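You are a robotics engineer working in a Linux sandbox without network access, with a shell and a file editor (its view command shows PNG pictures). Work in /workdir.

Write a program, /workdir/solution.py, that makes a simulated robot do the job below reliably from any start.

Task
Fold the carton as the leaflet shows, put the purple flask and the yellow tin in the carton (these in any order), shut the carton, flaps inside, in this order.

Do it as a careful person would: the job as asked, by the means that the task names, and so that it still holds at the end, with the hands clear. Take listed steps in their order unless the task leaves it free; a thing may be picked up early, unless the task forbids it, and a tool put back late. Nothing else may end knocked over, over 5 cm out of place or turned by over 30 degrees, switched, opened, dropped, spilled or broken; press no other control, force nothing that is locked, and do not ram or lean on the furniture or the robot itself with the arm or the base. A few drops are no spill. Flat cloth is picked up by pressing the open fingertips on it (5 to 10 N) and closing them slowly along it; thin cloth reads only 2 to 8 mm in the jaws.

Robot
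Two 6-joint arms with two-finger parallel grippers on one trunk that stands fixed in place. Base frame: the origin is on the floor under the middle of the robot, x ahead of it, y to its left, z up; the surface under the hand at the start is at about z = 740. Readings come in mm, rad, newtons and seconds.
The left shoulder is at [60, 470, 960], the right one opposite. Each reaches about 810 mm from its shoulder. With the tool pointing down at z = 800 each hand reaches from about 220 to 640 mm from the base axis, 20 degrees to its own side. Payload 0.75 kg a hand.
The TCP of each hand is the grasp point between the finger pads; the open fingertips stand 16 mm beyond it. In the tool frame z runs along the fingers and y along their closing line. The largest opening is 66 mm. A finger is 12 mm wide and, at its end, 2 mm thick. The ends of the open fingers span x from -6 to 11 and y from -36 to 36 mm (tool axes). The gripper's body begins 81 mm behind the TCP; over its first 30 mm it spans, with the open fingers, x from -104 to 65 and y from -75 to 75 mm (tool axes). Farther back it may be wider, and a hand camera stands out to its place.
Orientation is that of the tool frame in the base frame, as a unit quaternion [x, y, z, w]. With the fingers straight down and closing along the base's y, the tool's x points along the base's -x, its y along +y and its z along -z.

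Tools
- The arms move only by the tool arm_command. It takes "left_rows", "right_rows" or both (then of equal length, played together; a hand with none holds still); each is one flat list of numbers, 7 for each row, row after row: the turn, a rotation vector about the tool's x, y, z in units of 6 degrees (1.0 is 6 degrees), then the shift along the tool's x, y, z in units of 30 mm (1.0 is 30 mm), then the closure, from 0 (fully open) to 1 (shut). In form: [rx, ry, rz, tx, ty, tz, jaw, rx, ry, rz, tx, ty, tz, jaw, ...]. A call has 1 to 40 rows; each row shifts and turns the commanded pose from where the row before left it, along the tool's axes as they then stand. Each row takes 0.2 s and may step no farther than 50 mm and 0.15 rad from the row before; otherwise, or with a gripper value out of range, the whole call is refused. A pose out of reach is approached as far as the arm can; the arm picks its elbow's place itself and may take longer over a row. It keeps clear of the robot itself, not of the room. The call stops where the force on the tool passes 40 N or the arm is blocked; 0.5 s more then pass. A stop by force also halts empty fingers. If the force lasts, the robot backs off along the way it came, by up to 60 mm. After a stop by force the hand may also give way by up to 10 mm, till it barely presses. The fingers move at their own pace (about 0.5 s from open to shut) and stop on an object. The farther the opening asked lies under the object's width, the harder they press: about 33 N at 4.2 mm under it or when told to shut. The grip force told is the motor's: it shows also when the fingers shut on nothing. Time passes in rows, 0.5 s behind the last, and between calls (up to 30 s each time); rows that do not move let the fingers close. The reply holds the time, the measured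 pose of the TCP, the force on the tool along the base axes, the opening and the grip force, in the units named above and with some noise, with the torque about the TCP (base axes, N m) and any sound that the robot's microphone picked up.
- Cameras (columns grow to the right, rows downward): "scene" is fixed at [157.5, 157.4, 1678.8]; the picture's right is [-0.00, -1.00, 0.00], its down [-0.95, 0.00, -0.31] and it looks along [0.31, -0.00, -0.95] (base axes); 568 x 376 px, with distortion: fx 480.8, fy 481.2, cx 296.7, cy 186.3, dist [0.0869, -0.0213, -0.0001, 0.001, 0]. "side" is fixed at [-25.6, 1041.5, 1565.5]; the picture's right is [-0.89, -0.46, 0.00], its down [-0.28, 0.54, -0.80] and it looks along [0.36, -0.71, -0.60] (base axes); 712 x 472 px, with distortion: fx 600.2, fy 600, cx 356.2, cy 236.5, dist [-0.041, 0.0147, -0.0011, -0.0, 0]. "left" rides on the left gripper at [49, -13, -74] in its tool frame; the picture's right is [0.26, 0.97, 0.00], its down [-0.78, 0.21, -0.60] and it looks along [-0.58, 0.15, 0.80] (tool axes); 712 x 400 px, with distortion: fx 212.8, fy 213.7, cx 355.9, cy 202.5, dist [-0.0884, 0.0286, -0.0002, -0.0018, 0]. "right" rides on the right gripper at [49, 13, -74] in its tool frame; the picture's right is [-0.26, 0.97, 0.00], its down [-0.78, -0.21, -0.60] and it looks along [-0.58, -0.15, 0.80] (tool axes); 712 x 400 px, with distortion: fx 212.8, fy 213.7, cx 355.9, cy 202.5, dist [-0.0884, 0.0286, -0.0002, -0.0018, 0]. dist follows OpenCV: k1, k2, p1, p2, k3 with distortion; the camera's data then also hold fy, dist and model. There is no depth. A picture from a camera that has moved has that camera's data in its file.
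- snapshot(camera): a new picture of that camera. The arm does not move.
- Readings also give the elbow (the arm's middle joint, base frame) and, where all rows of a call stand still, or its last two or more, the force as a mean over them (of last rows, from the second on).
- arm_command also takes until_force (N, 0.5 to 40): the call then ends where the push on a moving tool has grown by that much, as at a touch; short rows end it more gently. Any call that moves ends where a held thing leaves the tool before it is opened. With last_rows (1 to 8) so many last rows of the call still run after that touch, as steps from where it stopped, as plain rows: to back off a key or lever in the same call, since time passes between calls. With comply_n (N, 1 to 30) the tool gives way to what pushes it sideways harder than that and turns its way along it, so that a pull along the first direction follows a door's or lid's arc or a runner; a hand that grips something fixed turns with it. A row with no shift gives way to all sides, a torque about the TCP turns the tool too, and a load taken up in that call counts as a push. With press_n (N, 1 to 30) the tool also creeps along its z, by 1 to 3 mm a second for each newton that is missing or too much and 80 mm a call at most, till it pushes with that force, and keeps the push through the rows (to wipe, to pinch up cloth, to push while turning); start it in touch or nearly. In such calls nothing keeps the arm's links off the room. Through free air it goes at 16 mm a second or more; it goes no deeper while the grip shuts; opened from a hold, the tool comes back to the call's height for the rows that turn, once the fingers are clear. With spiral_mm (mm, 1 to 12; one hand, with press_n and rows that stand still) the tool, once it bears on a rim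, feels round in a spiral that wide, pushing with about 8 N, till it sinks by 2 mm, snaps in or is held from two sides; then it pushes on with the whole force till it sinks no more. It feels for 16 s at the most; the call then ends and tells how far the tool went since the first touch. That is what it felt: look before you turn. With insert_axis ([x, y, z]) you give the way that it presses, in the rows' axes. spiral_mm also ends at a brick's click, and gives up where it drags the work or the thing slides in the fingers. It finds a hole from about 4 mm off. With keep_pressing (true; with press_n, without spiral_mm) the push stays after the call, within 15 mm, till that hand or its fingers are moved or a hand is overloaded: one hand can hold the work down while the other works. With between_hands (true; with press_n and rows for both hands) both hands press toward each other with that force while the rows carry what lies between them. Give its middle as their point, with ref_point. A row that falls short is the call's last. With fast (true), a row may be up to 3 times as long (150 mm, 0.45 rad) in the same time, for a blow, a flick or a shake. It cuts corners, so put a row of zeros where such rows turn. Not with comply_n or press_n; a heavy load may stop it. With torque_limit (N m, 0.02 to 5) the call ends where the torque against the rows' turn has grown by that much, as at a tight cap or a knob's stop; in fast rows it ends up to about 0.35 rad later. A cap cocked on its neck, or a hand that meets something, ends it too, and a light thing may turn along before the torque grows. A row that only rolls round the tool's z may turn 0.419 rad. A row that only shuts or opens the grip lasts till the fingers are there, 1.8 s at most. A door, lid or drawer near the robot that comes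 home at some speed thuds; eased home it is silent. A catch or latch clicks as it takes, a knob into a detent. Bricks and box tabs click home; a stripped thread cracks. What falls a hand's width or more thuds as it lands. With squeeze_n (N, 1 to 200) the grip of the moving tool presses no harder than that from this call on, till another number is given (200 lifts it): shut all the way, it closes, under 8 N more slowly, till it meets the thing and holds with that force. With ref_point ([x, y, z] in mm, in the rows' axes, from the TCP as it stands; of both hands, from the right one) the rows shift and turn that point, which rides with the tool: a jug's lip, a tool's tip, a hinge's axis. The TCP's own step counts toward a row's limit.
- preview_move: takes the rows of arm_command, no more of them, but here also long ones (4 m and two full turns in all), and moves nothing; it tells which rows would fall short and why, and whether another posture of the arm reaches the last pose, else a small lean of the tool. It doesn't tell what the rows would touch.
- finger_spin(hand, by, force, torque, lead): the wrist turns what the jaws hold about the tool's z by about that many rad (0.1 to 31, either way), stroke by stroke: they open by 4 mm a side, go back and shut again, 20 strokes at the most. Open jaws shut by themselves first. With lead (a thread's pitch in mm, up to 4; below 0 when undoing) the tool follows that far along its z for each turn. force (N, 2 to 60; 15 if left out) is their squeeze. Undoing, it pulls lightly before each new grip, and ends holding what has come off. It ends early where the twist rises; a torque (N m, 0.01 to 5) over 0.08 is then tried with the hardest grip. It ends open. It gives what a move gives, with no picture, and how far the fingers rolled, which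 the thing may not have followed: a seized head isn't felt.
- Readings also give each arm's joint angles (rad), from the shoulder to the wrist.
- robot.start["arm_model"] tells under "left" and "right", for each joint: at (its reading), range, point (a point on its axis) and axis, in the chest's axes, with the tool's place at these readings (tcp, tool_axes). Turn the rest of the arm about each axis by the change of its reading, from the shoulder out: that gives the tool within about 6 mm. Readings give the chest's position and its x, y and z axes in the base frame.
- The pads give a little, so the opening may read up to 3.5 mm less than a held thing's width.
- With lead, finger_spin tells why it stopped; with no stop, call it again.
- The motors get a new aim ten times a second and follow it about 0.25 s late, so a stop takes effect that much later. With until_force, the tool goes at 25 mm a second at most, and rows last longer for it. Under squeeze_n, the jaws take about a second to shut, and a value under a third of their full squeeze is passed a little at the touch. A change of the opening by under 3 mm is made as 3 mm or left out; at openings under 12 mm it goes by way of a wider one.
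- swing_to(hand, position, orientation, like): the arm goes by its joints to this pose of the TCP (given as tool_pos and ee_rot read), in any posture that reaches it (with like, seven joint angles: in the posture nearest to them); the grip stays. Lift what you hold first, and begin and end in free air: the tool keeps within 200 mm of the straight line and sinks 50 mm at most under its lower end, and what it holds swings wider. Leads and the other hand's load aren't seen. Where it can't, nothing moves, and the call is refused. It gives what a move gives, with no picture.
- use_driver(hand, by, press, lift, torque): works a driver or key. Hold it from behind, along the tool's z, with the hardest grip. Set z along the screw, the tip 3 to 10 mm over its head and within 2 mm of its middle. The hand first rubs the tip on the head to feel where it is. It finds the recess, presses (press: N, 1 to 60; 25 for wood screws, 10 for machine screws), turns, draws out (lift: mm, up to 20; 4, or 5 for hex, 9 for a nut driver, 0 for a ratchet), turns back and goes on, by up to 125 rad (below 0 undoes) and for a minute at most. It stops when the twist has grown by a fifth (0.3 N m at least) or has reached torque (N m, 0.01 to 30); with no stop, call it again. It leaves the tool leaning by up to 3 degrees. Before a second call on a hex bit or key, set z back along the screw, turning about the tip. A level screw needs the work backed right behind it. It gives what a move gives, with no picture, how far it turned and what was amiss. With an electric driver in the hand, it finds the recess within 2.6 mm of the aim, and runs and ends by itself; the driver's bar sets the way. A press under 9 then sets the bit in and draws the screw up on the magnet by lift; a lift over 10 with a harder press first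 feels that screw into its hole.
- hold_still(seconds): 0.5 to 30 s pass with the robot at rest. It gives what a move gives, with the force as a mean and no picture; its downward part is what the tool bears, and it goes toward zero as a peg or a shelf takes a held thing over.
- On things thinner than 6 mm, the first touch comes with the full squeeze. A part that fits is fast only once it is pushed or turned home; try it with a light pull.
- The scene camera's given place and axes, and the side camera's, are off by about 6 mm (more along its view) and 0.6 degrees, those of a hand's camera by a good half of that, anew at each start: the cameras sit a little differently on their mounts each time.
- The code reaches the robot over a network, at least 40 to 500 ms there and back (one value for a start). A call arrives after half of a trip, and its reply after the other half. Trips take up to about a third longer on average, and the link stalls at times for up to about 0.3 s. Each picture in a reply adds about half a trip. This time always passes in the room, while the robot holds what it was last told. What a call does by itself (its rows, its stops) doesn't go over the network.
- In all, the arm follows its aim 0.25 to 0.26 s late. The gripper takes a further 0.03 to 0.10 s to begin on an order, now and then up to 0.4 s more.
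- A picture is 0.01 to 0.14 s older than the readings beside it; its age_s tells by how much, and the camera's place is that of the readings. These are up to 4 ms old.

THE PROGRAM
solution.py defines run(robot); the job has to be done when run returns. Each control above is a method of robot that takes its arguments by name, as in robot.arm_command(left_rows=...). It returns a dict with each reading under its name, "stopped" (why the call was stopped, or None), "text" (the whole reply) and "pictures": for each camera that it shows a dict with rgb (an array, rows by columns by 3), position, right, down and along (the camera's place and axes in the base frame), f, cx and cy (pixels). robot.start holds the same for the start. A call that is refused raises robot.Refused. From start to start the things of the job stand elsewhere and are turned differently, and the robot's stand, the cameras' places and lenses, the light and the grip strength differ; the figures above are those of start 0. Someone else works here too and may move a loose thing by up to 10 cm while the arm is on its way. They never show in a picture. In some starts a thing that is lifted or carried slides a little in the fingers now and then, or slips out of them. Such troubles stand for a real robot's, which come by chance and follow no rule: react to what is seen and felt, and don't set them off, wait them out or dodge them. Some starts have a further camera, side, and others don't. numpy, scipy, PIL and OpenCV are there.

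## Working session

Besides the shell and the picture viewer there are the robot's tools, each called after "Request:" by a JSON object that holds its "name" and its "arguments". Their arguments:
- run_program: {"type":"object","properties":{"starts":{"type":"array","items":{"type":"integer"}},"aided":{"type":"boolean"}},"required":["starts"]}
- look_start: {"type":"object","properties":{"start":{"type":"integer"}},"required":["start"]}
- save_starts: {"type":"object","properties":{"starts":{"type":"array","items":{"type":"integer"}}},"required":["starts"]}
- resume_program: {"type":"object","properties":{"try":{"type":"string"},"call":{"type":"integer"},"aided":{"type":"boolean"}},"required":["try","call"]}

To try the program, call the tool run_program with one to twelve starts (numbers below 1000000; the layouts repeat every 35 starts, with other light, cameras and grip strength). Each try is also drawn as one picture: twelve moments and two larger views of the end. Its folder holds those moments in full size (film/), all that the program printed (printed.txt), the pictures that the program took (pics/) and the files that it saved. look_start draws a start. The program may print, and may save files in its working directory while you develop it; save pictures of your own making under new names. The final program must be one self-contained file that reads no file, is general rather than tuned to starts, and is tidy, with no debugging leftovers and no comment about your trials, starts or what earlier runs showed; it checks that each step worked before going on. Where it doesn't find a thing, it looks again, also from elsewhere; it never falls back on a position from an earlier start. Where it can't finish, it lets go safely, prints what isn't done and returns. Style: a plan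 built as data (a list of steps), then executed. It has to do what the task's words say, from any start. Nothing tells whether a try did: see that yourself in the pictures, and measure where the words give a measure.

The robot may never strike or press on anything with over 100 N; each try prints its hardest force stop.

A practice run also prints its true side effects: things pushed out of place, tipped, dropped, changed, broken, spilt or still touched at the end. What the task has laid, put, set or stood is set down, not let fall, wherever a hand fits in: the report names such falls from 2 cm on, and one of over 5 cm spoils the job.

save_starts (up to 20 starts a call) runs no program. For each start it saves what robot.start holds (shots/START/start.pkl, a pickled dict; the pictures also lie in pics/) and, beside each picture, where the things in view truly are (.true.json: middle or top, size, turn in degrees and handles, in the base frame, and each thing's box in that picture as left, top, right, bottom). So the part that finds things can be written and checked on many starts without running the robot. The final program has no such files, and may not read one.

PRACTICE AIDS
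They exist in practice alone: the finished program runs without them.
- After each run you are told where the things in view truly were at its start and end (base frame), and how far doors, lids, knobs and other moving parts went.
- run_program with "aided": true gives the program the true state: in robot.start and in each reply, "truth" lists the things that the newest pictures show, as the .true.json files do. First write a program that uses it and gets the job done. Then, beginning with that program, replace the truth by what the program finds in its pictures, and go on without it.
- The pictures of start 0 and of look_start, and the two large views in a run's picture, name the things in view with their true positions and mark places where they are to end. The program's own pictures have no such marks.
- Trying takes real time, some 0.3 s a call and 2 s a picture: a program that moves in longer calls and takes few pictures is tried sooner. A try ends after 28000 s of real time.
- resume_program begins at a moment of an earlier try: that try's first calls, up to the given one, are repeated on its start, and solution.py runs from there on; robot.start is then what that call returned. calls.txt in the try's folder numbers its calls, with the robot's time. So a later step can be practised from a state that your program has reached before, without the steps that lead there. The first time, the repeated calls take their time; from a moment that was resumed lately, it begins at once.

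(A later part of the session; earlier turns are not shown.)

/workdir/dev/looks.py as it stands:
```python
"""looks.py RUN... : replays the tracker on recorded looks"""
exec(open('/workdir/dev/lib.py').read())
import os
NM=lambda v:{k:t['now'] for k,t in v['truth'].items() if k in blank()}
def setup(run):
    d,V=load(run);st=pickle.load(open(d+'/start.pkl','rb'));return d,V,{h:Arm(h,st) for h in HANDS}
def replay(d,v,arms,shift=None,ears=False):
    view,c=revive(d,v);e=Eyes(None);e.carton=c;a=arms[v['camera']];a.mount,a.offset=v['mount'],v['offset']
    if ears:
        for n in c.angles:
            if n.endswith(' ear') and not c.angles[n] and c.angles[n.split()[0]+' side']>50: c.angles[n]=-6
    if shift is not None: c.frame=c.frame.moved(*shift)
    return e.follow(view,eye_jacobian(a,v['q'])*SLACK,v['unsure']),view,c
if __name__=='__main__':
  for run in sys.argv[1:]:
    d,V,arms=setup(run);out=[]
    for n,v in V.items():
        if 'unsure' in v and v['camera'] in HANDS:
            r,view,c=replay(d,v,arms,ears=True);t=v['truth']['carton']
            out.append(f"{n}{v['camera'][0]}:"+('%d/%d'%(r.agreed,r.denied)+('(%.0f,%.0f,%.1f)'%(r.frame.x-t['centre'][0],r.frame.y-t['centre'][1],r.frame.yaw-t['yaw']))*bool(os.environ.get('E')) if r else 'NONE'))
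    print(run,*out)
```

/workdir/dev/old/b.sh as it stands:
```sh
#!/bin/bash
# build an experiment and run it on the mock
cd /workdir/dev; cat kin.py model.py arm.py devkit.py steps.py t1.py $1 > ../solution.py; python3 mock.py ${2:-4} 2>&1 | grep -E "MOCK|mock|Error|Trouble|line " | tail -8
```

```bash
cd /workdir; cat src/6_hands.py src/8_plan.py
```

```text
# ---------------------------------------------------------------- what the hands can do

class Crease(namedtuple('Crease', 'name point out width stiff', defaults=(4.5,))):
    """A point of a crease and the panel beyond it; stiff is the push at its edge per 100 degrees."""

    def axes(self, angle):
        return self.out * cos(angle) + Z * sin(angle), Z * cos(angle) - self.out * sin(angle)

    def outside(self, angle, reach):
        """The point of the panel's outer face that far from the crease."""
        along, across = self.axes(angle)
        return self.point + Z * HALF + along * reach - across * HALF


class Hands:
    """Moves that the job's steps are made of."""

    def __init__(self, robot):
        self.rig = Rig(robot)
        self.eyes = Eyes(self.rig)
        self.left, self.right = self.rig.arms
        self.angles = self.eyes.carton.angles

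    @property
    def frame(self):
        return self.eyes.carton.frame

    def other(self, arm):
        return self.right if arm is self.left else self.left

    def nearer(self, P):
        return self.left if P[1] > 0 else self.right

    def rise(self, arm, height):
        if arm.wrench.any():
            arm.to(force=[0, 0, 0])
        P = arm.wish()
        if P[2] < TABLE + height - 5:
            arm.to(np.r_[P[:2], TABLE + height], step=15)

    def park(self, *arms):
        """Takes the hands, one after the other, up and out to their own sides."""
        for arm in arms:
            P = np.array([330, arm.side * 470, TABLE + 230])
            if np.linalg.norm(arm.wish() - P) > 30:
                self.rig.align()
                self.rise(arm, 120)
                arm.swing(P, attitude(X, 0, -X))
        self.rig.align()

    def views(self):
        """Views of the whole work place, for as long as they are asked for: the fixed cameras', then the hands'."""
        self.park(*self.rig.arms)
        for camera in ('scene', 'side'):
            if camera in self.rig.robot.start['pictures']:
                yield self.eyes.fixed_view(camera)
        for x in (330, 440):
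            for arm in self.rig.arms:
                arm.swing(np.array([x, arm.side * 90, TABLE + 230]), attitude(X, 18, -X))
                arm.wait(2)
                view = self.eyes.hand_view(arm)
                self.park(arm)
                yield view

    def find(self, *things):
        for view in self.views():
            things = [thing for thing in things if not self.eyes.spot(view, thing)]
            if not things:
                return view
        raise Trouble(f'the {things[0].name} is not to be seen')

    def hover(self, spot, camera=None):
        """Brings the nearer hand's camera over a spot of the carton, the other hand being parked."""
        arm = self.nearer(self.frame(*spot, 0))
        camera = arm.side * Y if camera is None else camera
        self.rig.align()
        self.rise(arm, 120)
        arm.swing(self.frame(*spot, 135), self.frame.R @ attitude(-camera, 10, camera))
        arm.wait(2)
        return arm

    def inspect(self, names, spot, camera=None):
        """Looks how far these creases are bent; the hands must be off the carton."""
        self.park(self.other(self.nearer(self.frame(*spot, 0))))
        arm = self.hover(spot, camera)
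        view = self.eyes.look(arm, *names)
        self.park(arm)
        return [self.eyes.measure(view, name) for name in names]

    def hold(self, arm, spot, tilt=45, gap=OPENING, press=20):
        """Presses both fingertips on the carton, coming from the arm's own side."""
        R = attitude(-arm.side * Y, tilt, arm.side * Y)
        arm.swing(self.frame(*spot, 110), rot(Z, np.clip(self.frame.yaw, -6, 6)) @ R, [8, 0, 16], gap)
        arm.to(self.frame(*spot, 50))
        arm.wait(2)
        self.eyes.look(arm)
        arm.to(self.frame(*spot, 15), rot(Z, np.clip(self.frame.yaw, -6, 6)) @ R)
        arm.to(self.frame(*spot, THICK), step=4)
        arm.to(force=-press * Z)
        self.rig.align()

    def prise(self, arm, c, camera, peak, firmly):
        """Lifts a flat panel a little: one finger pins the card, the other squeezes the edge and the hand rolls."""
        f, out = self.frame, self.frame.R @ c.out
        edge = f(c.outside(0, c.width))

        def hand(roll, gap, way):
            R = f.R @ attitude(c.out, roll, camera)
            return R, fingertip(R, way, gap), gap

        arm.to(edge + 5 * out + 8 * Z, *hand(-5, OPENING, out))
        arm.to(edge + 5 * out, step=4)
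        arm.to(force=-4 * Z)
        arm.to(edge, force=-4 * Z - 4 * out, step=2)
        arm.to(force=-18 * Z - 4 * out)
        for k in range(1, 9):
            arm.to(edge, *hand(-5 + .8 * k, OPENING - 3.2 * k, out))
            arm.wait(2)
            self.rig.play(squeeze_n=11)
            gripped = arm.opening > arm.gap + 2.5
            if gripped:
                break
        if gripped:
            pin, lead = c.outside(0, c.width - arm.opening) + Z * THICK, .8 * k - 2.8
            arm.clench = arm.opening - (14 if firmly else 10)
            for angle in np.linspace(0, peak, math.ceil(peak / 6) + 1):
                v = c.outside(angle, c.width) - pin
                roll = math.degrees(math.atan2(v[2], v @ c.out)) + .4 * (angle == 0) + lead
                arm.to(f(pin), *hand(roll, np.linalg.norm(v), -out), force=-20 * Z - min(peak, 8) * out, rows=2)
            arm.wait(min(peak // 2, 10))
            self.rig.play(squeeze_n=14 if firmly else 11)
            gripped = arm.opening > arm.clench + 1.5
        arm.clench = OPENING
        arm.to(gap=min(arm.opening + 3, OPENING), force=-6 * Z, rows=4)
        arm.to(gap=OPENING, rows=4)
        arm.to(edge + 5 * out + (4 + c.width * sin(peak)) * Z, force=[0, 0, 0], tip=hand(0, OPENING, out)[1])
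        self.rig.play()
        arm.to(edge + 6 * out + 25 * Z, *hand(-5, OPENING, out))
        arm.wait(2)
        self.rig.play(squeeze_n=200)
        return gripped

    def lift_edge(self, arm, c, camera, peaks=(30,) * 4):
        """Comes to a panel's edge and sees to it that a fingertip fits under it.

        A narrow panel is eased first with a small lift, which gives the finger a deeper bite for the full one.
        """
        R = self.frame.R @ attitude(c.out, -5, camera)
        arm.swing(self.frame(c.outside(0, c.width + 6) + 100 * Z), R, fingertip(R, self.frame.R @ c.out))
        arm.to(self.frame(c.outside(0, c.width + 6) + 25 * Z))
        arm.wait(2)
        if self.angles[c.name] > 8 and self.eyes.measure(self.eyes.look(arm, c.name), c.name) > 20:
            return
        self.angles[c.name] = 0
        for peak in peaks:
            self.eyes.look(arm)
            if self.prise(arm, c, camera, peak, firmly=peak > peaks[0]) and peak == max(peaks):
                self.angles[c.name] = 12
                self.eyes.look(arm)
                return
        raise Trouble(f'the edge of the {c.name} does not come up')

    def sweep(self, arm, c, hand, first, last):
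        """Carries a raised panel from one angle to another with a fingertip that comes from under its edge."""
        f, most = self.frame, c.width / 2 - 6
        for angle in np.linspace(first, last, int(abs(last - first) / 7) + 2):
            along, across = c.axes(angle)
            depth = np.interp(angle, [45, 80], [min(c.outside(first, c.width)[2], most), most])
            P = c.outside(angle, c.width) - depth * (Z + c.out * .17 if angle < 80 else along)
            force = c.stiff * angle / 100 * across - np.interp(angle, [10, 40, 75], [5, 4, 0]) * along
            arm.to(f(P), *hand(angle), force=f.R @ force * (last > first), step=6, rows=6 if angle == first < last else 1)

    def overbend(self, arm, c, hand, peak):
        """Bends a raised panel so far past its place, and so long, that it springs back to that place."""
        f, holder, first = self.frame, self.other(arm), min(self.angles[c.name], 60)
        peak += 8 * (first > 30)
        holder.to(force=-20 * Z + 3 * f.R @ c.out)
        arm.to(f(c.outside(0, c.width + 6) + 8 * Z), *hand(first))
        arm.to(f(c.outside(0, c.width + 4) + Z), step=2)
        self.sweep(arm, c, hand, first, peak)
        self.rig.pause(5)
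        self.sweep(arm, c, hand, peak, .55 * peak)
        arm.to(arm.wish() + f.R @ c.out * 6)
        self.rise(arm, 70)
        holder.to(force=-20 * Z)
        self.angles[c.name] = .63 * (peak - 12)
        self.rig.play()

    def open_hand(self, c, camera):
        """For sweep: the outer of the open fingers pushes, the other one stands over the carton."""
        def hand(angle):
            R = self.frame.R @ rot(np.cross(camera, Z), np.interp(angle, [15, 70], [0, 15])) @ attitude(-c.out, 6, camera)
            return R, fingertip(R, self.frame.R @ c.out), OPENING
        return hand

    def shut_hand(self, arm, c, camera):
        """For sweep: the shut fingers push from outside. The hand is first turned that way."""
        def hand(angle):
            R = self.frame.R @ attitude(-c.out, np.interp(angle, [30, 100], [30, 40]), camera)
            return R, TIP, 0
        arm.to(self.frame(c.outside(0, c.width + 12) + 45 * Z))
        arm.swing(self.frame(c.outside(0, c.width + 12) + 40 * Z), *hand(0))
        return hand

    def turn_ear(self, arm, s, peak):
        """Bends the ear at this arm's end of a side wall (s: 1 for the far one); the other finger backs that wall."""
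        t = arm.side

        def pose(angle, wide=0, backed=False):
            R = self.frame.R @ rot(Y, 6 * (s < 0)) @ attitude(-t * Y, 18, -t * Y)
            pivot = np.array([s * np.interp(angle, [90, 130], [86, 82]), t * 71, 22])
            along, across = t * Y * cos(angle) - s * X * sin(angle), -t * Y * sin(angle) - s * X * cos(angle)
            P = pivot + along * (34 - .105 * angle) - across * 7.4 + s * X * (2.5 + wide)
            gap = np.interp(angle, [112, 140], [94, 82.4]) - s * P[0] if angle > 90 else 20 + angle / 9
            gap = 81.5 - s * P[0] if backed else gap
            return self.frame(P), R, fingertip(R, -s * self.frame.R[:, 0], gap), gap

        _, *hand = pose(0, 12)
        arm.swing(self.frame(55 * s, 105 * t, 95), *hand)
        arm.wait(2)
        self.eyes.look(arm)
        arm.to(pose(0, 12)[0] + 40 * Z)
        arm.to(*pose(0, 12), step=12)
        for angle in np.linspace(0, peak, 16):
            arm.to(*pose(angle))
        self.rig.pause(5)
        for angle in (140, 128, 116, 105, 95, 85, 75):
            arm.to(*pose(angle, backed=True), rows=2)
        self.rise(arm, 80)


# ---------------------------------------------------------------- the plan

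# The carton is slid to a step's station before its action, and the outcome is looked at after it.
Step = namedtuple('Step', 'name action arguments station outcome', defaults=((), None, None))

# The least angles at which creases must rest, and from where they are seen: over a spot, the camera on a side.
Outcome = namedtuple('Outcome', 'least spot camera', defaults=(None,))

PLAN = [
    Step('find the blank, the tin and the flask', Job.survey),
    Step('calibrate the hands and cameras', Job.calibrate),
    Step('make room for folding', Job.make_room, (FOR_FAR_SIDE, FOR_EARS, FOR_FRONT, FOR_LID)),
    Step('fold up the far side', Job.fold_side, ('far',), FOR_FAR_SIDE, Outcome({'far side': 75}, (0, 0))),
    Step('fold up the near side', Job.fold_side, ('near',), FOR_EARS, Outcome({'near side': 75}, (0, 0))),
    Step('turn in the back ears', Job.fold_ears, ('back',), FOR_EARS,
         Outcome({'far back ear': 75, 'near back ear': 75}, (0, 71))),
    Step('turn in the front ears', Job.fold_ears, ('front',), FOR_EARS,
         Outcome({'far front ear': 75, 'near front ear': 75}, (0, -71))),
    Step('bend the inner wall', Job.curl_front, (), FOR_FRONT, Outcome({'top': 45}, (0, -110), -X)),
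    Step('raise the front wall and roll it over the ears', Job.close_front, (), None, Outcome({'front': 78}, (0, -60), -X)),
    Step('lock the tabs', Job.lock_front),
    Step('make room for the lid', Job.make_room, (FOR_LID,)),
    Step("fold the lid's wings", Job.fold_wings, (), FOR_LID, Outcome({'far wing': 86, 'near wing': 86}, (0, 190))),
    Step("fold the lid's flap", Job.fold_flap, (), FOR_LID, Outcome({'flap': 38}, (0, 230), -X)),
    Step('loosen the back crease', Job.loosen_back, (), FOR_LID, Outcome({'back': 12}, (0, 120), -X)),
    Step('put the yellow tin in the carton', Job.stow, ('yellow tin',)),
    Step('put the purple flask in the carton', Job.stow, ('purple flask',)),
    Step('shut the carton, flaps inside', Job.shut, (), None, Outcome({'lid': 85, 'far wing': 40, 'near wing': 40}, (0, -20))),
]
TRIES = 5


def attempt(job, step):
    """Does a step and checks it; after trouble it frees the hands, looks at the work anew and tries again."""
    for tried in range(TRIES):
        try:
            job.eyes.confirmed = tried > 0
            if tried:
                job.let_go()
                job.find(job.eyes.carton)
            if not (tried and step.outcome) or job.shortfall(step.outcome):
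                if step.station:
                    job.slide(step.station)
                step.action(job, *step.arguments)
                shortfall = step.outcome and job.shortfall(step.outcome)
                expect(not shortfall, shortfall)
            job.rig.play()
            return True
        except (Trouble, job.rig.robot.Refused) as trouble:
            print(f'Trouble with "{step.name}": {trouble}')
    return False


def run(robot):
    job = Job(robot)
    for done, step in enumerate(PLAN):
        if not attempt(job, step):
            attempt(job, Step('let go', Job.let_go))
            print('Not done:', '; '.join(step.name for step in PLAN[done:]))
            return
    print('The carton is folded, filled and shut.')
```

```bash
cd /workdir; sed -n 1,270p src/7_job.py
```

```text
# ---------------------------------------------------------------- the job

# Where the carton may lie for some steps: how near to the robot, the areas that must be free (X from and to, Y from and
# to), and where wrists pass (the arm's side, 0 for the nearer one; X; Y; how far from its shoulder it may be there).
Station = namedtuple('Station', 'nearest areas wrists')
LID_AREAS = [(-70, 85, 0, 283), (-70, 110, 119, 245)]
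FOR_FAR_SIDE = Station(295, LID_AREAS + [(-70, 122, -160, 120), (120, 150, -45, 45)], [(0, 109, 25, 555)])
FOR_EARS = Station(358, LID_AREAS + [(-70, 122, -160, 120), (-135, -70, -40, 40)],
                   [(0, 6, 25, 555), (1, 98, 172, 572), (-1, 98, -172, 572), (1, 0, 138, 555), (-1, 0, -138, 555)])
FOR_FRONT = Station(278, LID_AREAS + [(-70, 85, -175, 0), (-45, 45, -215, -175)], [(-1, 0, 2, 565), (1, 0, 66, 555)])
FOR_LID = Station(350, LID_AREAS + [(-70, 85, -80, 0), (-120, 135, 175, 215), (-45, 45, 283, 400)],
                  [(1, 96, 195, 555), (1, 30, 88, 570), (1, 130, 153, 566), (-1, 0, -4, 555)])

SIDES = {'far': 1, 'near': -1}
BACK = Crease('back', 74 * Y, Y, 38)
GRIP = np.array([2.5, 0, 8])
WIDTH = {'yellow tin': 53, 'purple flask': 42}
BERTH = {'yellow tin': (-27, 27), 'purple flask': (30, -2)}

# Poses for calibration, by the left arm: the fingertips' place from the blank's middle, the lean, the camera's side.
POSES = [((0, 60, 140), X, 15, -X), ((-30, 90, 80), -Y, 35, -X), ((40, 40, 70), Y, 20, -X), ((60, 0, 90), X - Y, 30, Y - X),
         ((10, -40, 70), -Y, 38, Y), ((50, 70, 80), X, 20, Y), ((-30, 20, 110), -X, 10, Y), ((-10, 110, 90), X, 0, -X),
         ((-30, 60, 90), X, 0, -Y), ((50, 10, 70), X, 25, -Y), ((0, 100, 70), -Y, 18, -Y)]


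def on_lid(back, slope, reach, inward=0.0):
    """A point by the lid, that far from its crease, when the back wall and the lid make these angles with the table."""
    along, across = BACK.axes(slope)
    return BACK.point + Z * HALF + BACK.width * BACK.axes(back)[0] + reach * along + inward * across


def on_flap(back, slope, flap, reach, inward=0.0):
    along, across = BACK.axes(slope + flap)
    return on_lid(back, slope, 138) + reach * along + inward * across


class Job(Hands):
    """The steps. Each takes the work as it finds it, and raises Trouble unless it sees that it has done its part."""

    def survey(self):
        self.rig.anchor()
        self.find(self.eyes.carton, self.eyes.tin, self.eyes.flask)

    def calibrate(self):
        """Learns from pictures of the blank where the hands and the cameras really are."""
        eyes, sightings = self.eyes, []

        def from_above():
            view = eyes.fixed_view()
            return view, fit(view, eyes.carton, self.frame, np.zeros((6, 6)), np.array([20, 20, 3]), steps=(1, 1, .5, .5))

        before = from_above()[1].frame
        for arm in self.rig.arms:
            mirror = np.array([1, arm.side, 1])
            for place, toward, tilt, camera in POSES:
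                R, P = attitude(toward * mirror, tilt, camera * mirror), self.frame(0, 50, 0) + place * mirror
                P[0] = np.clip(P[0], 290, 440)
                while arm.stretch(P, R) > 560:
                    P += [-2, arm.side * 4, 0]
                if arm.posture(P - R @ TIP, R) is not None:
                    arm.swing(P, R)
                    arm.wait(2)
                    sightings.append(eyes.sight(arm))
            self.park(arm)
            expect(sum(1 for s in sightings if s and s.arm is arm) > 4, f'the {arm.name} camera sees too little of the blank')
        view, after = from_above()
        expect(max(before.off(after.frame)) < 2, 'the blank has been moved')
        eyes.carton.frame = calibrate(self.rig.arms, [s for s in sightings if s], self.frame)
        eyes.twist = eyes.twist + fit(view, eyes.carton, self.frame, np.diag([8] * 3 + [.012] * 3), np.zeros(3)).twist

    def site(self, station, now):
        """The best place for the carton at a station, or the present one if that will do."""
        room = self.eyes.room
        cost = np.maximum(station.nearest - room.x, 0.0)
        for side, dx, dy, reach in station.wrists:
            own = side or np.where(room.y > 0, 1, -1)
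            x, y = self.left.chain.point[1, :2]
            cost += np.maximum(np.hypot(room.x + dx - x, room.y + (dy if side else own * dy) - own * y) - reach, 0)
        own = Map((-152, 156), (-400, 404), room.pitch)
        stencil = own.cover(station.areas, Frame(0, 0)).astype(np.float32) * room.pitch ** 2 / 200
        cost += cv2.filter2D(1.0 - self.eyes.free, -1, stencil, borderType=cv2.BORDER_REPLICATE)
        ease = cv2.GaussianBlur(cost, (0, 0), 1.6) + .02 * room.x + .004 * np.hypot(room.x - now.x, room.y - now.y)
        best = np.unravel_index(ease.argmin(), room.size)
        if abs(now.yaw) < 3 and sample(cost, room.cells(now.origin[None]))[0] < cost[best] + 4:
            return now
        return Frame(float(room.x[best]), float(room.y[best]))

    def work_zone(self, stations):
        """The room that the carton and the fingers will take up at these stations and between them."""
        room, carton, frame = self.eyes.room, self.eyes.carton, self.frame
        zone = np.zeros(room.size, bool)
        for station in stations:
            target = self.site(station, frame)
            zone |= room.cover(station.areas, target)
            for share in np.linspace(0, 1, 8):
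                zone |= carton.draw(room.cells(frame.toward(target, share)(carton.shape()[:2])), room.size) > 0
            frame = target
        return zone

    def make_room(self, *stations):
        """Sets the tin and the flask aside where they are in the way."""
        eyes = self.eyes
        for _ in range(4):
            eyes.chart(self.find(eyes.carton, eyes.tin, eyes.flask))
            zone = self.work_zone(stations)
            clear = eyes.room.clearance(zone)
            gaps = {item: sample(clear, eyes.room.cells(item.frame(item.shape()[0]))).min() for item in (eyes.tin, eyes.flask)}
            item = min(gaps, key=gaps.get)
            if gaps[item] > 6:
                return
            self.set_aside(item, zone)
        raise Trouble(f'the {item.name} stays in the way')

    def set_aside(self, item, zone):
        """Carries a thing to the nearest free spot from which the same hand can later take it to the carton."""
        room, other = self.eyes.room, self.eyes.flask if item is self.eyes.tin else self.eyes.tin
        taken = other.draw(room.cells(other.frame(other.shape()[:2])), room.size)
        clear = np.minimum(room.clearance(zone | ~self.eyes.free), room.clearance(taken > 0) - 20)
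        if item is self.eyes.flask:
            clear = cv2.erode(clear, np.ones((1, 70 // room.pitch)))
        spots = {}
        for arm in self.rig.arms:
            stretch = arm.stretch(room.points(), attitude(-arm.side * Y, 24, arm.side * Y))
            cost = np.maximum(WIDTH[item.name] / 2 + 18 - clear, 0) + np.maximum(stretch - 560, 0) + np.maximum(300 - room.x, 0)
            cost += .02 * np.hypot(room.x - item.frame.x, room.y - item.frame.y)
            spots[arm] = room.points(13).reshape(-1, 3)[cost.argmin()], 3 * cost.min()
        arm, tilt = self.pick_up(item, spots, 48)
        passed = np.linspace(item.frame.origin, spots[arm][0]) - other.frame.origin
        height = 10 if np.linalg.norm(passed, axis=1).min() > 120 else 34
        self.carry(arm, tilt, item, [arm.wish() + height * Z, spots[arm][0] + height * Z, spots[arm][0]])

    def grasps(self, item, targets, steepest):
        """The ways (arm, heading, tilt) to take a thing and to set it down at that arm's target, the easiest first."""
        other, found = self.eyes.flask if item is self.eyes.tin else self.eyes.tin, []
        P, rim = item.frame(0, 0, 13), other.frame(other.shape()[1])
        skews = [(turn, 0) for turn in range(0, 360, 15)] if item is self.eyes.tin else [
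            (end + skew, abs(skew)) for end in (0, 180) for skew in (0, -11, 11, -22, 22)]
        for arm, (target, cost) in targets.items():
            for turn, skew in skews:
                way = rot(Z, item.frame.yaw + turn) @ Y
                for tilt in range(12, steepest + 1, 6):
                    R, there = attitude(way, tilt, -way), attitude(-arm.side * Y, tilt, arm.side * Y)
                    low = [P + 40 * R[:, 1], P - 40 * R[:, 1]] + [P - 105 * way] * (tilt > 30)
                    crowded = min(np.linalg.norm((rim - point)[:, :2], axis=1).min() for point in low) < 18
                    if max(arm.stretch(P, R), np.max(arm.stretch(target, there))) < 572:
                        found.append((cost + tilt + 1.5 * skew + 60 * crowded + 8 * arm.side * way[1], arm, way, tilt, R))
        return ((arm, way, tilt) for _, arm, way, tilt, R in sorted(found, key=lambda grasp: grasp[0])
                if arm.posture(P - R @ GRIP, R) is not None)

    def pick_up(self, item, targets, steepest):
        """Takes hold of a thing after a look from close by; gives the arm and the hand's tilt."""
        arm, way, tilt = next(self.grasps(item, targets, steepest), (None,) * 3)
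        expect(arm, f'the {item.name} is out of reach')
        R, planned = attitude(way, tilt, -way), item.frame
        arm.swing(planned(0, 0, 130) - 50 * way, R, GRIP)
        arm.to(planned(0, 0, 13) - 75 * R[:, 2])
        arm.wait(2)
        expect(self.eyes.spot(self.eyes.hand_view(arm), item, planned, 110), f'the {item.name} has gone')
        shift, turn = planned.off(item.frame)
        expect(shift < 20 and (item is self.eyes.tin or turn < 15), f'the {item.name} has been moved')
        R = R if item is self.eyes.tin else rot(Z, item.frame.yaw - planned.yaw) @ R
        arm.to(item.frame(0, 0, 13) - 40 * R[:, 2], R)
        arm.to(item.frame(0, 0, 13), step=8)
        arm.wait(1)
        arm.to(gap=WIDTH[item.name], rows=4)
        arm.clench = 0
        arm.wait(3)
        self.rig.play()
        expect(abs(arm.opening - WIDTH[item.name] + 1) < 5, f'the {item.name} is not in the fingers')
        return arm, tilt

    def carry(self, arm, tilt, item, path):
        """Takes the held thing along a path, turning it along the carton on the second leg, and sets it down."""
        start = arm.wish()
        try:
            arm.to(path[0], step=8)
            arm.to(path[1], attitude(-arm.side * Y, tilt, arm.side * Y))
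            for P in path[2:-1]:
                arm.to(P)
            arm.to(path[-1] + 6 * Z, step=10)
            arm.to(path[-1], force=-2 * Z, step=3)
            self.rig.play(carrying=True)
            expect(arm.opening > WIDTH[item.name] - 6, f'the {item.name} has slipped out')
        except Trouble:
            self.rig.anchor()
            if arm.opening > WIDTH[item.name] - 6:
                self.rise(arm, 13 + 46)
                arm.to(start + 46 * Z)
                arm.to(start, step=8)
                self.rig.play(carrying=True)
            raise
        arm.clench = OPENING
        arm.to(gap=WIDTH[item.name] + 9, rows=3)
        arm.wait(2)
        self.rise(arm, 70)
        self.park(arm)

    def slide(self, station):
        """Slides and turns the carton to a station, under the fingertips of both hands."""
        walled = self.angles['front'] > 45
        for _ in range(7):
            goal, spots = self.site(station, self.frame), {}
            if goal is self.frame:
                return
            for arm, y in ((self.left, 200), (self.right, 20 if walled else -135)):
                spots[arm] = np.clip(360 - (self.frame(0, y, 0) + goal(0, y, 0))[0] / 2, -55, 55) * (not walled), y
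                self.hold(arm, spots[arm], tilt=26 if walled else 34, gap=12, press=10)
            start = before = self.frame
            shift, turn = start.off(goal)
            for share in np.linspace(0, 1, int(shift / 6 + turn / 2) + 3)[1:]:
                after = start.toward(goal, share)
                for arm, spot in spots.items():
                    arm.to(after(*spot, THICK), force=2.5 * unit(after(*spot, 0) - before(*spot, 0)) - 10 * Z)
                self.rig.align()
                before = after
            for arm in spots:
                arm.wait(2)
                self.rise(arm, 120)
            self.eyes.carton.frame = goal
            self.find(self.eyes.carton)
        raise Trouble('the carton does not slide to its place')

    def shortfall(self, outcome):
        """Looks at the creases that a step has to bend, and names those that rest short of their angle."""
        angles = self.inspect(*outcome)
        return ', '.join(f'the {name} rests at {angle:.0f} degrees'
                         for (name, least), angle in zip(outcome.least.items(), angles) if angle < least)

    def fold_side(self, where):
        s, arm = SIDES[where], self.nearer(self.frame.origin)
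        c, camera = Crease(where + ' side', np.array([81.5 * s, 25 * arm.side, 0]), s * X, 38), -arm.side * Y
        self.park(arm)
        self.hold(self.other(arm), (-20 * s, -25 * arm.side))
        self.lift_edge(arm, c, camera)
        self.overbend(arm, c, self.open_hand(c, camera), 143)
        self.angles.update({f'{where} {end} ear': -6 for end in ('front', 'back')})
        self.park(arm)

    def fold_ears(self, end):
        arm, names = self.left if end == 'back' else self.right, [f'{where} {end} ear' for where in SIDES]
        self.park(arm)
        self.hold(self.other(arm), (0, -5 * arm.side), tilt=40, gap=54)
        for name, s in zip(names, SIDES.values()):
            if self.angles[name] < 75:
                self.turn_ear(arm, s, 153 + 6 * (self.angles[name] > 45))
                self.angles[name] = 87
        self.park(arm)

    def curl_front(self):
        """Bends the inner wall and the strip that will be the front wall's top."""
        arm, c = self.right, Crease('top', -112 * Y, -Y, 42, 3.2)
        self.park(self.left)
        self.lift_edge(arm, c, -X, (45,) * 4)
        hand = self.shut_hand(arm, c, -X)
        self.hold(self.left, (0, -78), gap=30)
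        self.overbend(arm, c, hand, 120)
        self.park(arm, self.left)

    def astride(self, tilt, gap, way=-1):
        """The right hand's pose for the front wall, with the outer finger or the inner one as its point."""
        R = self.frame.R @ attitude(Y, tilt, -X)
        return R, fingertip(R, way * self.frame.R[:, 1], gap), gap

    def close_front(self):
        """Raises the front wall with one finger while the other rolls the inner wall over the ears."""
        arm, wall, hand = self.right, Crease('front', -74 * Y, -Y, 38), self.astride
        self.hold(self.left, (0, 40), gap=18)
        arm.swing(self.frame(0, -175, 110), *hand(40, OPENING))
```

```bash
cd /workdir; sed -n 271,520p src/7_job.py; ls dev; cat dev/b.sh
```

```text
        arm.to(self.frame(0, -165, 45))
        arm.wait(2)
        self.eyes.look(arm)
        f, self.rig.clicks = self.frame, 0
        arm.to(f(0, -130, 10), *hand(40, OPENING))
        arm.to(f(0, -120, 1), step=4)
        arm.to(f(0, -107, 1), force=f.R @ [0, 2, 0], step=4)
        for angle in range(20, 93, 8):
            depth = np.interp(angle, [20, 46], [12, 0])
            P = wall.outside(angle, np.interp(angle, [20, 46], [38, 26])) + depth * np.array([0, sin(44), -cos(44)])
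            arm.to(f(P), *hand(np.interp(angle, [40, 92], [40, 58]), OPENING), force=f.R @ wall.axes(angle)[1] * angle / 15, step=5)
        arm.to(f(0, -75.4, 28), *hand(58, 44), rows=3)
        self.rig.play(squeeze_n=14)
        for height, tilt, gap, push, down in ((28, 44, 37, 5, 2), (28, 26, 31, 3, 7), (27, 10, 29, 3, 9), (22, 0, 29, 3, 9),
                                              (14, -3, 29, 4, 7), (6, -3, 29, 4, 5), (6, -3, 20, 3, 1)):
            arm.to(f(0, -75.4 + min(tilt, 0) * .5, height), *hand(tilt, gap), force=f.R @ [0, push, -down], rows=4)
            self.rig.play(squeeze_n=200)
        self.seat_tabs()

    def seat_tabs(self):
        """Squeezes the inner wall's foot outward with a fingertip till the tabs drop, and lets the wall go."""
        arm, f = self.right, self.frame
        for tilt in (-9, -13, -6):
            for gap in (17, 14, 11, 8, 11, 14):
                arm.clench = gap
                arm.to(f(0, -65.7, 6), *self.astride(tilt, max(gap, 12), 1), force=f.R @ [0, -2, -3], rows=2)
                arm.wait(4)
                self.rig.play()
            if self.rig.clicks >= 2:
                break
        arm.clench = OPENING
        for gap in (20, 30):
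            arm.to(f(0, -79.5, 7), *self.astride(-6, gap), force=[0, 0, 0], rows=3)
        arm.to(f(0, -85, 14))
        arm.to(f(0, -90, 70))
        self.angles.update(front=89, top=82, inner=96)
        self.park(arm, self.left)

    def press_down(self, y):
        """Presses on the carton's top with both fingertips of the right hand."""
        arm = self.right
        arm.swing(self.frame(0, y, 100), self.frame.R @ attitude(Y, 10, -Y), TIP, 60)
        arm.wait(2)
        self.eyes.look(arm)
        arm.to(self.frame(0, y, 48))
        arm.to(self.frame(0, y, 42), step=3)
        for force in (5, 10):
            arm.to(force=-force * Z)
            arm.wait(3)
        self.park(arm)
        self.rig.play()

    def lock_front(self):
        """Presses the tabs home into their slots; unless they have clicked, they are seated once more."""
        self.press_down(-69)
        if self.rig.clicks < 2:
            self.hold(self.left, (0, 40), gap=18)
            self.right.swing(self.frame(0, -81, 100), *self.astride(-3, 34))
            self.right.wait(2)
            self.eyes.look(self.right)
            self.right.to(self.frame(0, -81, 6), step=10)
            self.right.to(self.frame(0, -77, 6), *self.astride(-3, 20), rows=4)
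            self.seat_tabs()
            self.press_down(-69)
        expect(self.rig.clicks >= 2, 'the tabs have not clicked home')

    def fold_wings(self):
        arm, names = self.left, [where + ' wing' for where in SIDES]
        self.park(arm)
        self.hold(self.right, (0, 130), gap=30)
        for name, s in zip(names, SIDES.values()):
            if self.angles[name] < 86:
                c = Crease(name, np.array([77 * s, 195, 0]), s * X, 29.5)
                self.lift_edge(arm, c, -Y, (4, 30, 30) * 2)
                self.overbend(arm, c, self.open_hand(c, -Y), 159)
                self.angles[name] = 98
                arm.to(self.frame(100 * s, 270, 80))
        self.park(arm)

    def fold_flap(self):
        arm, c = self.left, Crease('flap', 250 * Y, Y, 30, 5)
        self.hold(self.right, (0, 130), gap=30)
        self.lift_edge(arm, c, -X)
        self.overbend(arm, c, self.shut_hand(arm, c, -X), 88)
        self.park(arm)

    def loosen_back(self):
        """Pulls the lid up by its flap, so that it stays off the table for a finger to get under it."""
        arm, flap = self.left, self.angles['flap']

        def pose(back, slope, reach=25):
            return self.frame(on_flap(back, slope, flap, reach)), self.frame.R @ attitude(-Y, 90 - flap - slope, -X)

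        self.hold(self.right, (0, 0), gap=50)
        slope = self.angles['back'] + self.angles['lid']
        arm.swing(*pose(slope, slope, 110), [2.5, 0, 0], 26)
        arm.to(*pose(slope, slope, 65))
        arm.wait(2)
        self.eyes.look(arm)
        arm.to(*pose(slope, slope), step=10)
        arm.to(gap=0)
        arm.wait(4)
        self.rig.play()
        for slope in np.arange(slope + 4, 61, 4):
            arm.to(*pose(.8 * slope, slope), force=self.frame.R @ BACK.axes(slope)[0] * np.interp(slope, [0, 20], [2, 5]), step=10)
        self.rig.pause(3)
        for slope in range(56, 27, -4):
            arm.to(*pose(.95 * slope, slope), force=[0, 0, 0], step=10)
        arm.wait(2)
        self.rig.play()
        arm.to(gap=36)
        arm.wait(3)
        self.rig.play()
        arm.to(*pose(.95 * slope, slope, 75))
        self.angles['back'] = 19
        self.park(arm)

    def stowed(self, item):
        """Tells whether a thing lies on the carton's floor, clear of where the lid's flap and wings go."""
        x, y, _ = self.frame.local(item.frame(item.shape()[0])).T
        return abs(x).max() < 71 and -61 < y.min() and y.max() < 68

    def stow(self, name):
        """Carries a thing over the far wall and sets it on the carton's floor."""
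        item = self.eyes.tin if name == 'yellow tin' else self.eyes.flask

        def paths(shift=0):
            x, y = BERTH[name] + shift * Y[:2]
            return {arm: (self.frame([(130, 65 * arm.side, 46), (x, y, 46), (x, y, THICK)]) + 13 * Z, 0) for arm in self.rig.arms}

        self.eyes.chart(self.find(self.eyes.carton, item))
        if not self.stowed(item):
            if not any(self.grasps(item, paths(), 24)):
                self.set_aside(item, self.work_zone([FOR_LID]))
                self.find(item)
            self.eyes.look(self.hover((0, 0)))
            self.park(*self.rig.arms)
            arm, tilt = self.pick_up(item, paths(), 24)
            cap_to_front = np.sign(arm.pose(arm.aim)[1][:, 2] @ item.frame.R[:, 1]) * arm.side * (item is self.eyes.flask)
            self.carry(arm, tilt, item, [arm.wish() + 36 * Z, *paths(8 * cap_to_front)[arm][0]])
        arm = self.hover((0, 0))
        seen = self.eyes.spot(self.eyes.look(arm), item, self.frame, 70)
        self.park(arm)
        expect(seen and self.stowed(item), f'the {name} does not lie on the floor of the carton')

    def raise_lid(self):
        """The right hand holds the near wall while the left one pushes the lid over, nearly down."""
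        left, right = self.rig.arms

        def pinch(back):
            R = self.frame.R @ rot(Y, -7) @ attitude(Y, 46, -Y)
            return self.frame(-80.5, -20, 22) - back * R[:, 2], R

        right.swing(*pinch(130), TIP, 24)
        right.to(*pinch(55))
        right.wait(2)
        self.eyes.look(right, 'back')
        right.to(*pinch(0), step=8)
        right.wait(2)
        self.rig.play()
        right.to(gap=0)
        right.wait(4)
        right.to(force=-6 * Z)
        left.swing(self.frame(0, 320, 140), self.frame.R @ attitude(-Y, 46, -X), TIP, 0)
        f = self.frame
        left.to(f(0, 305, 70))
        left.to(f(0, 285, 20))
        self.rig.play()
        for slope in range(14, 147, 6):
            lag = max(67 - slope, 0)
            left.to(f(on_lid(min(.85 * slope, 90), slope, 138 - 18 * cos(lag), -HALF - 2 - 18 * sin(lag))), step=14)
        self.rig.pause(4)
        right.to(force=[0, 0, 0])
        right.wait(1)
        self.rig.play()
        right.to(gap=24)
        right.wait(3)
        self.rig.play()
        right.to(*pinch(70), step=12)
        right.to(f(-60, -160, 70))
        self.rig.align()
        for slope in (152, 158, 162):
            left.to(f(on_lid(90, slope, 110, -HALF - 2)), force=-2 * Z, step=5)
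        self.angles.update(back=90, lid=72)

    def tuck_flap(self):
        """The right hand bends the flap in and presses the lid down, the left one backing the carton."""
        left, right = self.rig.arms

        def hand(tilt, way):
            R = self.frame.R @ attitude(Y, tilt, -X)
            return R, fingertip(R, way * self.frame.R[:, 1], 24), 24

        right.swing(self.frame(0, -140, 95), *hand(42, -1))
        right.wait(2)
        self.eyes.look(right, 'back')
        f, P = self.frame, on_flap(90, 162, min(self.angles['flap'], 52), 19, -HALF)
        right.to(f(P + [0, -10, 20]), *hand(42, -1))
        right.to(f(P), step=4)
        right.wait(2)
        self.rig.align()
        left.to(force=[0, 0, 0])
        for y, z in ((0, 110), (95, 75), (88, 32)):
            left.to(f(0, y, z))
        left.to(f(0, 75.4, 32), step=3)
        left.wait(2)
        self.rig.play()
        for flap in (58, 66, 74, 82, 90, 98, 102):
            push = (flap - 52) * .07
            right.to(f(on_flap(90, 162, flap, 19, -HALF)), force=f.R @ [0, push, -1], step=4)
            left.to(force=f.R @ [0, -push, 0])
            self.rig.align()
        self.rig.play()
        for slope in (164, 166, 168, 170):
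            right.to(f(on_flap(90, slope, 102, 19, -HALF)), step=3)
        self.rig.play()
        for slope, tilt in ((172, 30), (174, 20), (176, 10), (178, 5), (180, 0)):
            right.to(f(on_lid(90, slope, 124, -HALF)), *hand(tilt, 1), force=[0, 0, -2 - (slope - 172) * .7], step=3)
            left.to(force=[0, 0, 0])
            self.rig.align()
        self.rig.pause(3)
        left.to(f(0, 100, 40))
        self.angles.update(back=88, lid=92, flap=88)
        self.park(left, right)

    def shut(self):
        if self.angles['lid'] < 72:
            self.raise_lid()
            self.tuck_flap()
        else:
            self.press_down(-52)
        self.rig.pause(4)

    def let_go(self):
        """Frees both hands, wherever they are, and takes them away."""
        self.rig.anchor()
        for arm in self.rig.arms:
            arm.clench = OPENING
            arm.to(gap=min(arm.opening + 10, OPENING), rows=4)
        self.rig.play(squeeze_n=200)
        self.rig.align()
        for arm in self.rig.arms:
            self.rise(arm, 120)
        self.park(*self.rig.arms)
        self.rig.play()
S
b.sh
cam.py
edgelook.py
fing.py
fit0.py
fit1.py
hist.py
kin.py
kit.py
lay.py
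lib.py
looks.py
mock.py
model.py
off.py
old
pert.py
prises.py
sheet.py
sub.py
tucklook.py
v.py
#!/bin/bash
# dev build: b.sh [LAST] [TRUE_ANGLES] [RESUME] [extra.py]
cd /workdir; { cat src/[1-9]_*.py; echo "LAST, TRUE_ANGLES, RESUME = ${1:-99}, ${2:-False}, ${3:-None}"; cat dev/kit.py $4; } > solution.py; python3 -m py_compile solution.py
```

```bash
cd /workdir; cat dev/kit.py; cat dev/sub.py; cat dev/v.py; ls runs | tail -15; ls runs/084_start13 | head -40
```

```text
# ================================================================ development only
import pickle, glob, time, traceback, os
if RESUME and '_' not in RESUME[0]: RESUME = (RESUME[0] + '_' + os.getcwd().split('_')[-1], *RESUME[1:])
NAMES = {'right side': 'far side', 'left side': 'near side', 'right front ear': 'far front ear', 'left front ear': 'near front ear', 'right back ear': 'far back ear', 'left back ear': 'near back ear', 'front wall': 'front', 'wall top': 'top', 'inner wall': 'inner', 'back wall': 'back', 'lid': 'lid', 'right lid wing': 'far wing', 'left lid wing': 'near wing', 'lid flap': 'flap'}
def ab(n): return ''.join(w[0] for w in n.split()[:-1]) + n.split()[-1]
def fmt(v, d=1): return '(' + ' '.join('%.*f' % (d, x) for x in v) + ')'
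def ff(f): return '(%.1f %.1f %.1f)' % (f.x, f.y, f.yaw)
LOG = open('log.txt', 'w', buffering=1)
def log(*a): print(SPY.n, '%.0fs' % SPY.clock, *a, file=LOG)
class Spy:
    def __init__(s, robot):
        s.robot, s.n, s.truth, s.Refused, s.start, s.peak, s.clock, s.shown, s.views = robot, 0, {}, robot.Refused, robot.start, 0, 0, {}, []
        s.note(robot.start)
    def note(s, r):
        for t in r.get('truth') or []: s.truth[NAMES.get(t['name'][7:], t['name'])] = dict(t, n=s.n)
    def __getattr__(s, name):
        def call(**kw):
            try: r = getattr(s.robot, name)(**kw)
            except s.Refused as e: s.n += 1; log('   ! refused', name, str(e)[:200]); raise
            s.n += 1; s.note(r)
            if name == 'snapshot': s.picture = r['pictures'][kw['camera']]; s.camera = kw['camera']
            else:
                s.clock = r['clock']; s.peak = max(s.peak, *[np.linalg.norm(r[h + '_wrist_force']) for h in HANDS])
                for l in r.get('text', '').split('\n'):
                    if l and not l.startswith(('left_', 'right_', 'chest', 'clock', 'stops so far')) and 'joints allow' not in l: log('   !', name, l[:200])
            return r
        return call
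    def frame(s, name='carton'):
        t = s.truth.get(name); return t and Frame(*t['centre'][:2], t['yaw'])
    def changes(s):
        out = []
        for k, t in s.truth.items():
            v = (t['now'],) if k in NAMES.values() else (*t['centre'], t['yaw'], t['tilt']) if k in ('carton', 'yellow tin', 'purple flask') else None
            if v and np.abs(np.array(v) - s.shown.get(k, 0)).max() > 1.5: s.shown[k] = np.array(v); out.append(ab(k) + '=' + ','.join('%.0f' % x for x in v))
        return ' '.join(out)
def felt(a):
    _, R, J, _ = a.chain.forward(a.q); J = (J[:3] + np.cross(J[3:].T, R @ a.tip).T) / 1000; d = np.array([.3, .7, .5, .15, .2, .1])
    return np.linalg.lstsq(J.T / d[:, None], (STIFF * (a.aim - a.q) + a.load) / d, rcond=None)[0]
def wrap(cls, name):
    def deco(fn):
        old = getattr(cls, name); setattr(cls, name, lambda *a, **k: fn(old, *a, **k))
    return deco
@wrap(Rig, 'play')
def _(old, rig, **k):
    moving = [a for a in rig.arms if a.rows]
    try: old(rig, **k)
    finally:
        f = JOB.frame or Frame(0, 0); s = ''
        for a in moving:
            p, R, _ = a.pose(a.q); P = p + R @ (a.tip * [1, a.opening / max(a.gap, 1), 1])
            if P[2] < TABLE + 200: s += f"{a.name[0]}{fmt(f.local(P), 0)} e{fmt((P - a.wish()) @ f.R, 0)} F{fmt(felt(a) @ f.R, 0)} o{a.opening:.1f}/{min(a.gap, a.clench):.0f} "
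        c = SPY.changes()
        if (s or c) and STEP != 1: log(' ', s, c, 'PEAK%.0f' % SPY.peak * int(SPY.peak > 30)); SPY.peak = 0
@wrap(Rig, 'pause')
def _(old, rig, t):
    old(rig, t); log('  held', SPY.changes())
def note_view(eyes, view, arm=None):
    SPY.views.append(dict(n=SPY.n, step=STEP, camera=SPY.camera, picture={k: v for k, v in SPY.picture.items() if k != 'rgb'}, pose=(view.p, view.R), q=arm and arm.q, offset=arm and arm.offset, mount=arm and arm.mount, opening=arm and arm.opening,
        frames={t.name: t.frame and (t.frame.x, t.frame.y, t.frame.yaw) for t in (eyes.carton, eyes.tin, eyes.flask)}, angles=dict(eyes.carton.angles), truth=dict(SPY.truth), measured=[]))
    return view
@wrap(Eyes, 'hand_view')
def _(old, eyes, arm): return note_view(eyes, old(eyes, arm), arm)
@wrap(Eyes, 'fixed_view')
def _(old, eyes, *a): return note_view(eyes, old(eyes, *a))
def against(thing):
    t = SPY.frame(thing.name); f = thing.frame
    if t and thing.name == 'purple flask': t = Frame(*t(0, -12, 0)[:2], t.yaw)
    return ff(f) + (' err' + fmt((f.x - t.x, f.y - t.y, wrapped(f.yaw - t.yaw) * (thing.name != 'yellow tin'))) if t else '')
@wrap(Eyes, 'follow')
def _(old, eyes, view, doubt, unsure=(), **k):
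    r = old(eyes, view, doubt, unsure, **k); SPY.views[-1].update(unsure=unsure, fit=r and dict(frame=(r.frame.x, r.frame.y, r.frame.yaw), twist=r.twist))
    log('  look', SPY.camera, against(eyes.carton), r and f'{r.agreed}/{r.denied} tw{fmt(r.twist[:3])}'); return r
@wrap(Eyes, 'spot')
def _(old, eyes, view, thing, *a):
    r = old(eyes, view, thing, *a); log('  spot', SPY.camera, thing.name, against(thing) if r else 'NOT SEEN'); return r
@wrap(Eyes, 'sight')
def _(old, eyes, arm):
    r = old(eyes, arm)
    if not r: log('  no sighting')
    return r
@wrap(Eyes, 'measure')
def _(old, eyes, view, name, **k):
    r = old(eyes, view, name, **k); t = SPY.truth.get(name); SPY.views[-1]['measured'].append(name)
    log('  measure', name, r, t and ('true %.0f' % t['now'] + '?' * (t['n'] != SPY.n)))
    if TRUE_ANGLES and t: r = eyes.carton.angles[name] = t['now']
    return r
_calibrate = calibrate
def calibrate(arms, sightings, guess):
    f = _calibrate(arms, sightings, guess); log('  calibrated', ff(f), ff(SPY.frame()), *[fmt(np.degrees(a.offset)) + fmt(a.mount[0] - a.given_mount[0]) for a in arms]); return f
def checkpoint(job, k):
    e = job.eyes; SPY.views and pickle.dump(SPY.views, open('views.pkl', 'wb'))
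    pickle.dump(dict(n=SPY.n, truth=SPY.truth, arms=[{k: v for k, v in a.__dict__.items() if k != 'chain'} for a in job.rig.arms], twist=e.twist, free=e.free, angles=e.carton.angles, clicks=job.rig.clicks,
        frames=[t.frame and (t.frame.x, t.frame.y, t.frame.yaw) for t in (e.carton, e.tin, e.flask)]), open(f'state{k}.pkl', 'wb'))
def restore(job, folder, k):
    st = pickle.load(open(f'{folder}/state{k}.pkl', 'rb')); e = job.eyes; SPY.n, SPY.truth = st['n'], st['truth']
    for a, d in zip(job.rig.arms, st['arms']): a.__dict__.update(d)
    e.twist, e.free, job.rig.clicks = st['twist'], st['free'], st['clicks']; e.carton.angles.update(st['angles'])
    for t, f in zip((e.carton, e.tin, e.flask), st['frames']): t.frame = f and Frame(*f)
_print = print
def print(*a, **k):
    if 'file' not in k: log('  >>', *a)
    _print(*a, **k)
def run(robot):
    global SPY, JOB, STEP
    SPY = Spy(robot); first = 0
    if RESUME: SPY.start = pickle.load(open(f'/workdir/runs/{RESUME[0]}/start.pkl', 'rb'))
    pickle.dump(SPY.start, open('start.pkl', 'wb'))
    JOB = job = Job(SPY)
    if RESUME: restore(job, '/workdir/runs/' + RESUME[0], RESUME[1]); first = RESUME[-1]
    if type(robot).__name__ == 'Mock': robot.attach(globals())
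    try:
        for STEP, step in list(enumerate(PLAN))[first:LAST + 1]:
            checkpoint(job, STEP); log('STEP', STEP, step.name)
            if not attempt(job, step): print('FAILED', STEP, step.name); break
        else: STEP += 1; checkpoint(job, STEP); print('ok to', STEP)
        if type(robot).__name__ != 'Mock': job.park(*job.rig.arms); job.eyes.fixed_view()
        SPY.shown = {}; print('END', SPY.changes())
    except Exception: log(traceback.format_exc()); raise
    finally: pickle.dump(SPY.views, open('views.pkl', 'wb'))
def sub(f,*pairs):
    f='/workdir/'+f; s=open(f).read()
    for a,b in zip(pairs[::2],pairs[1::2]):
        assert a in s,a
        s=s.replace(a,b)
    open(f,'w').write(s)
"""v.py RUN:n[c|r|f] ... : overlays (c classes, r raw, f refitted with silhouette points)"""
import sys;ARGS=sys.argv[1:];sys.argv=sys.argv[:1];exec(open('/workdir/dev/looks.py').read())
ims=[]
for a in ARGS:
    if ':' in a: run,a=a.split(':');d,V,arms=setup(run)
    v=V[int(a.rstrip('crf'))];view,c=revive(d,v,True)
    if a.endswith('f'):
        view,c=revive(d,v);A=arms[v['camera']];A.mount,A.offset=v['mount'],v['offset']
        for n in c.angles:
            if n.endswith(' ear') and not c.angles[n] and c.angles[n.split()[0]+' side']>50: c.angles[n]=-6
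        r=fit(view,c,c.frame,eye_jacobian(A,v['q'])*SLACK,np.array([5,5,2]),{n:3 for n,x in c.angles.items() if x and n not in v['unsure']},v['unsure'],(3,2,1,1,.5))
        print(a,r.agreed,r.denied,{k:(round(x),round(NM(v).get(k,999))) for k,x in r.angles.items() if x});im=overlay(view,c,r.frame,r.angles,r.twist)
    else: im=cv2.imread(v['file']) if a.endswith('r') else overlay(view,c,c.frame,im=classes(view) if a.endswith('c') else None)
    ims.append(label(im,run+' '+a))
sheet(ims,'/workdir/tmp/s.png',2,712)
081_start14
082_start1
083_start12
084_start0
084_start12
084_start13
084_start14
084_start15
084_start16
084_start17
084_start18
084_start19
084_start3
084_start4
084_start7
calls.txt
film
film.png
log.txt
pics
printed.txt
solution.py
start.pkl
state0.pkl
state1.pkl
state2.pkl
state3.pkl
state4.pkl
state5.pkl
state6.pkl
state7.pkl
state8.pkl
views.pkl
```

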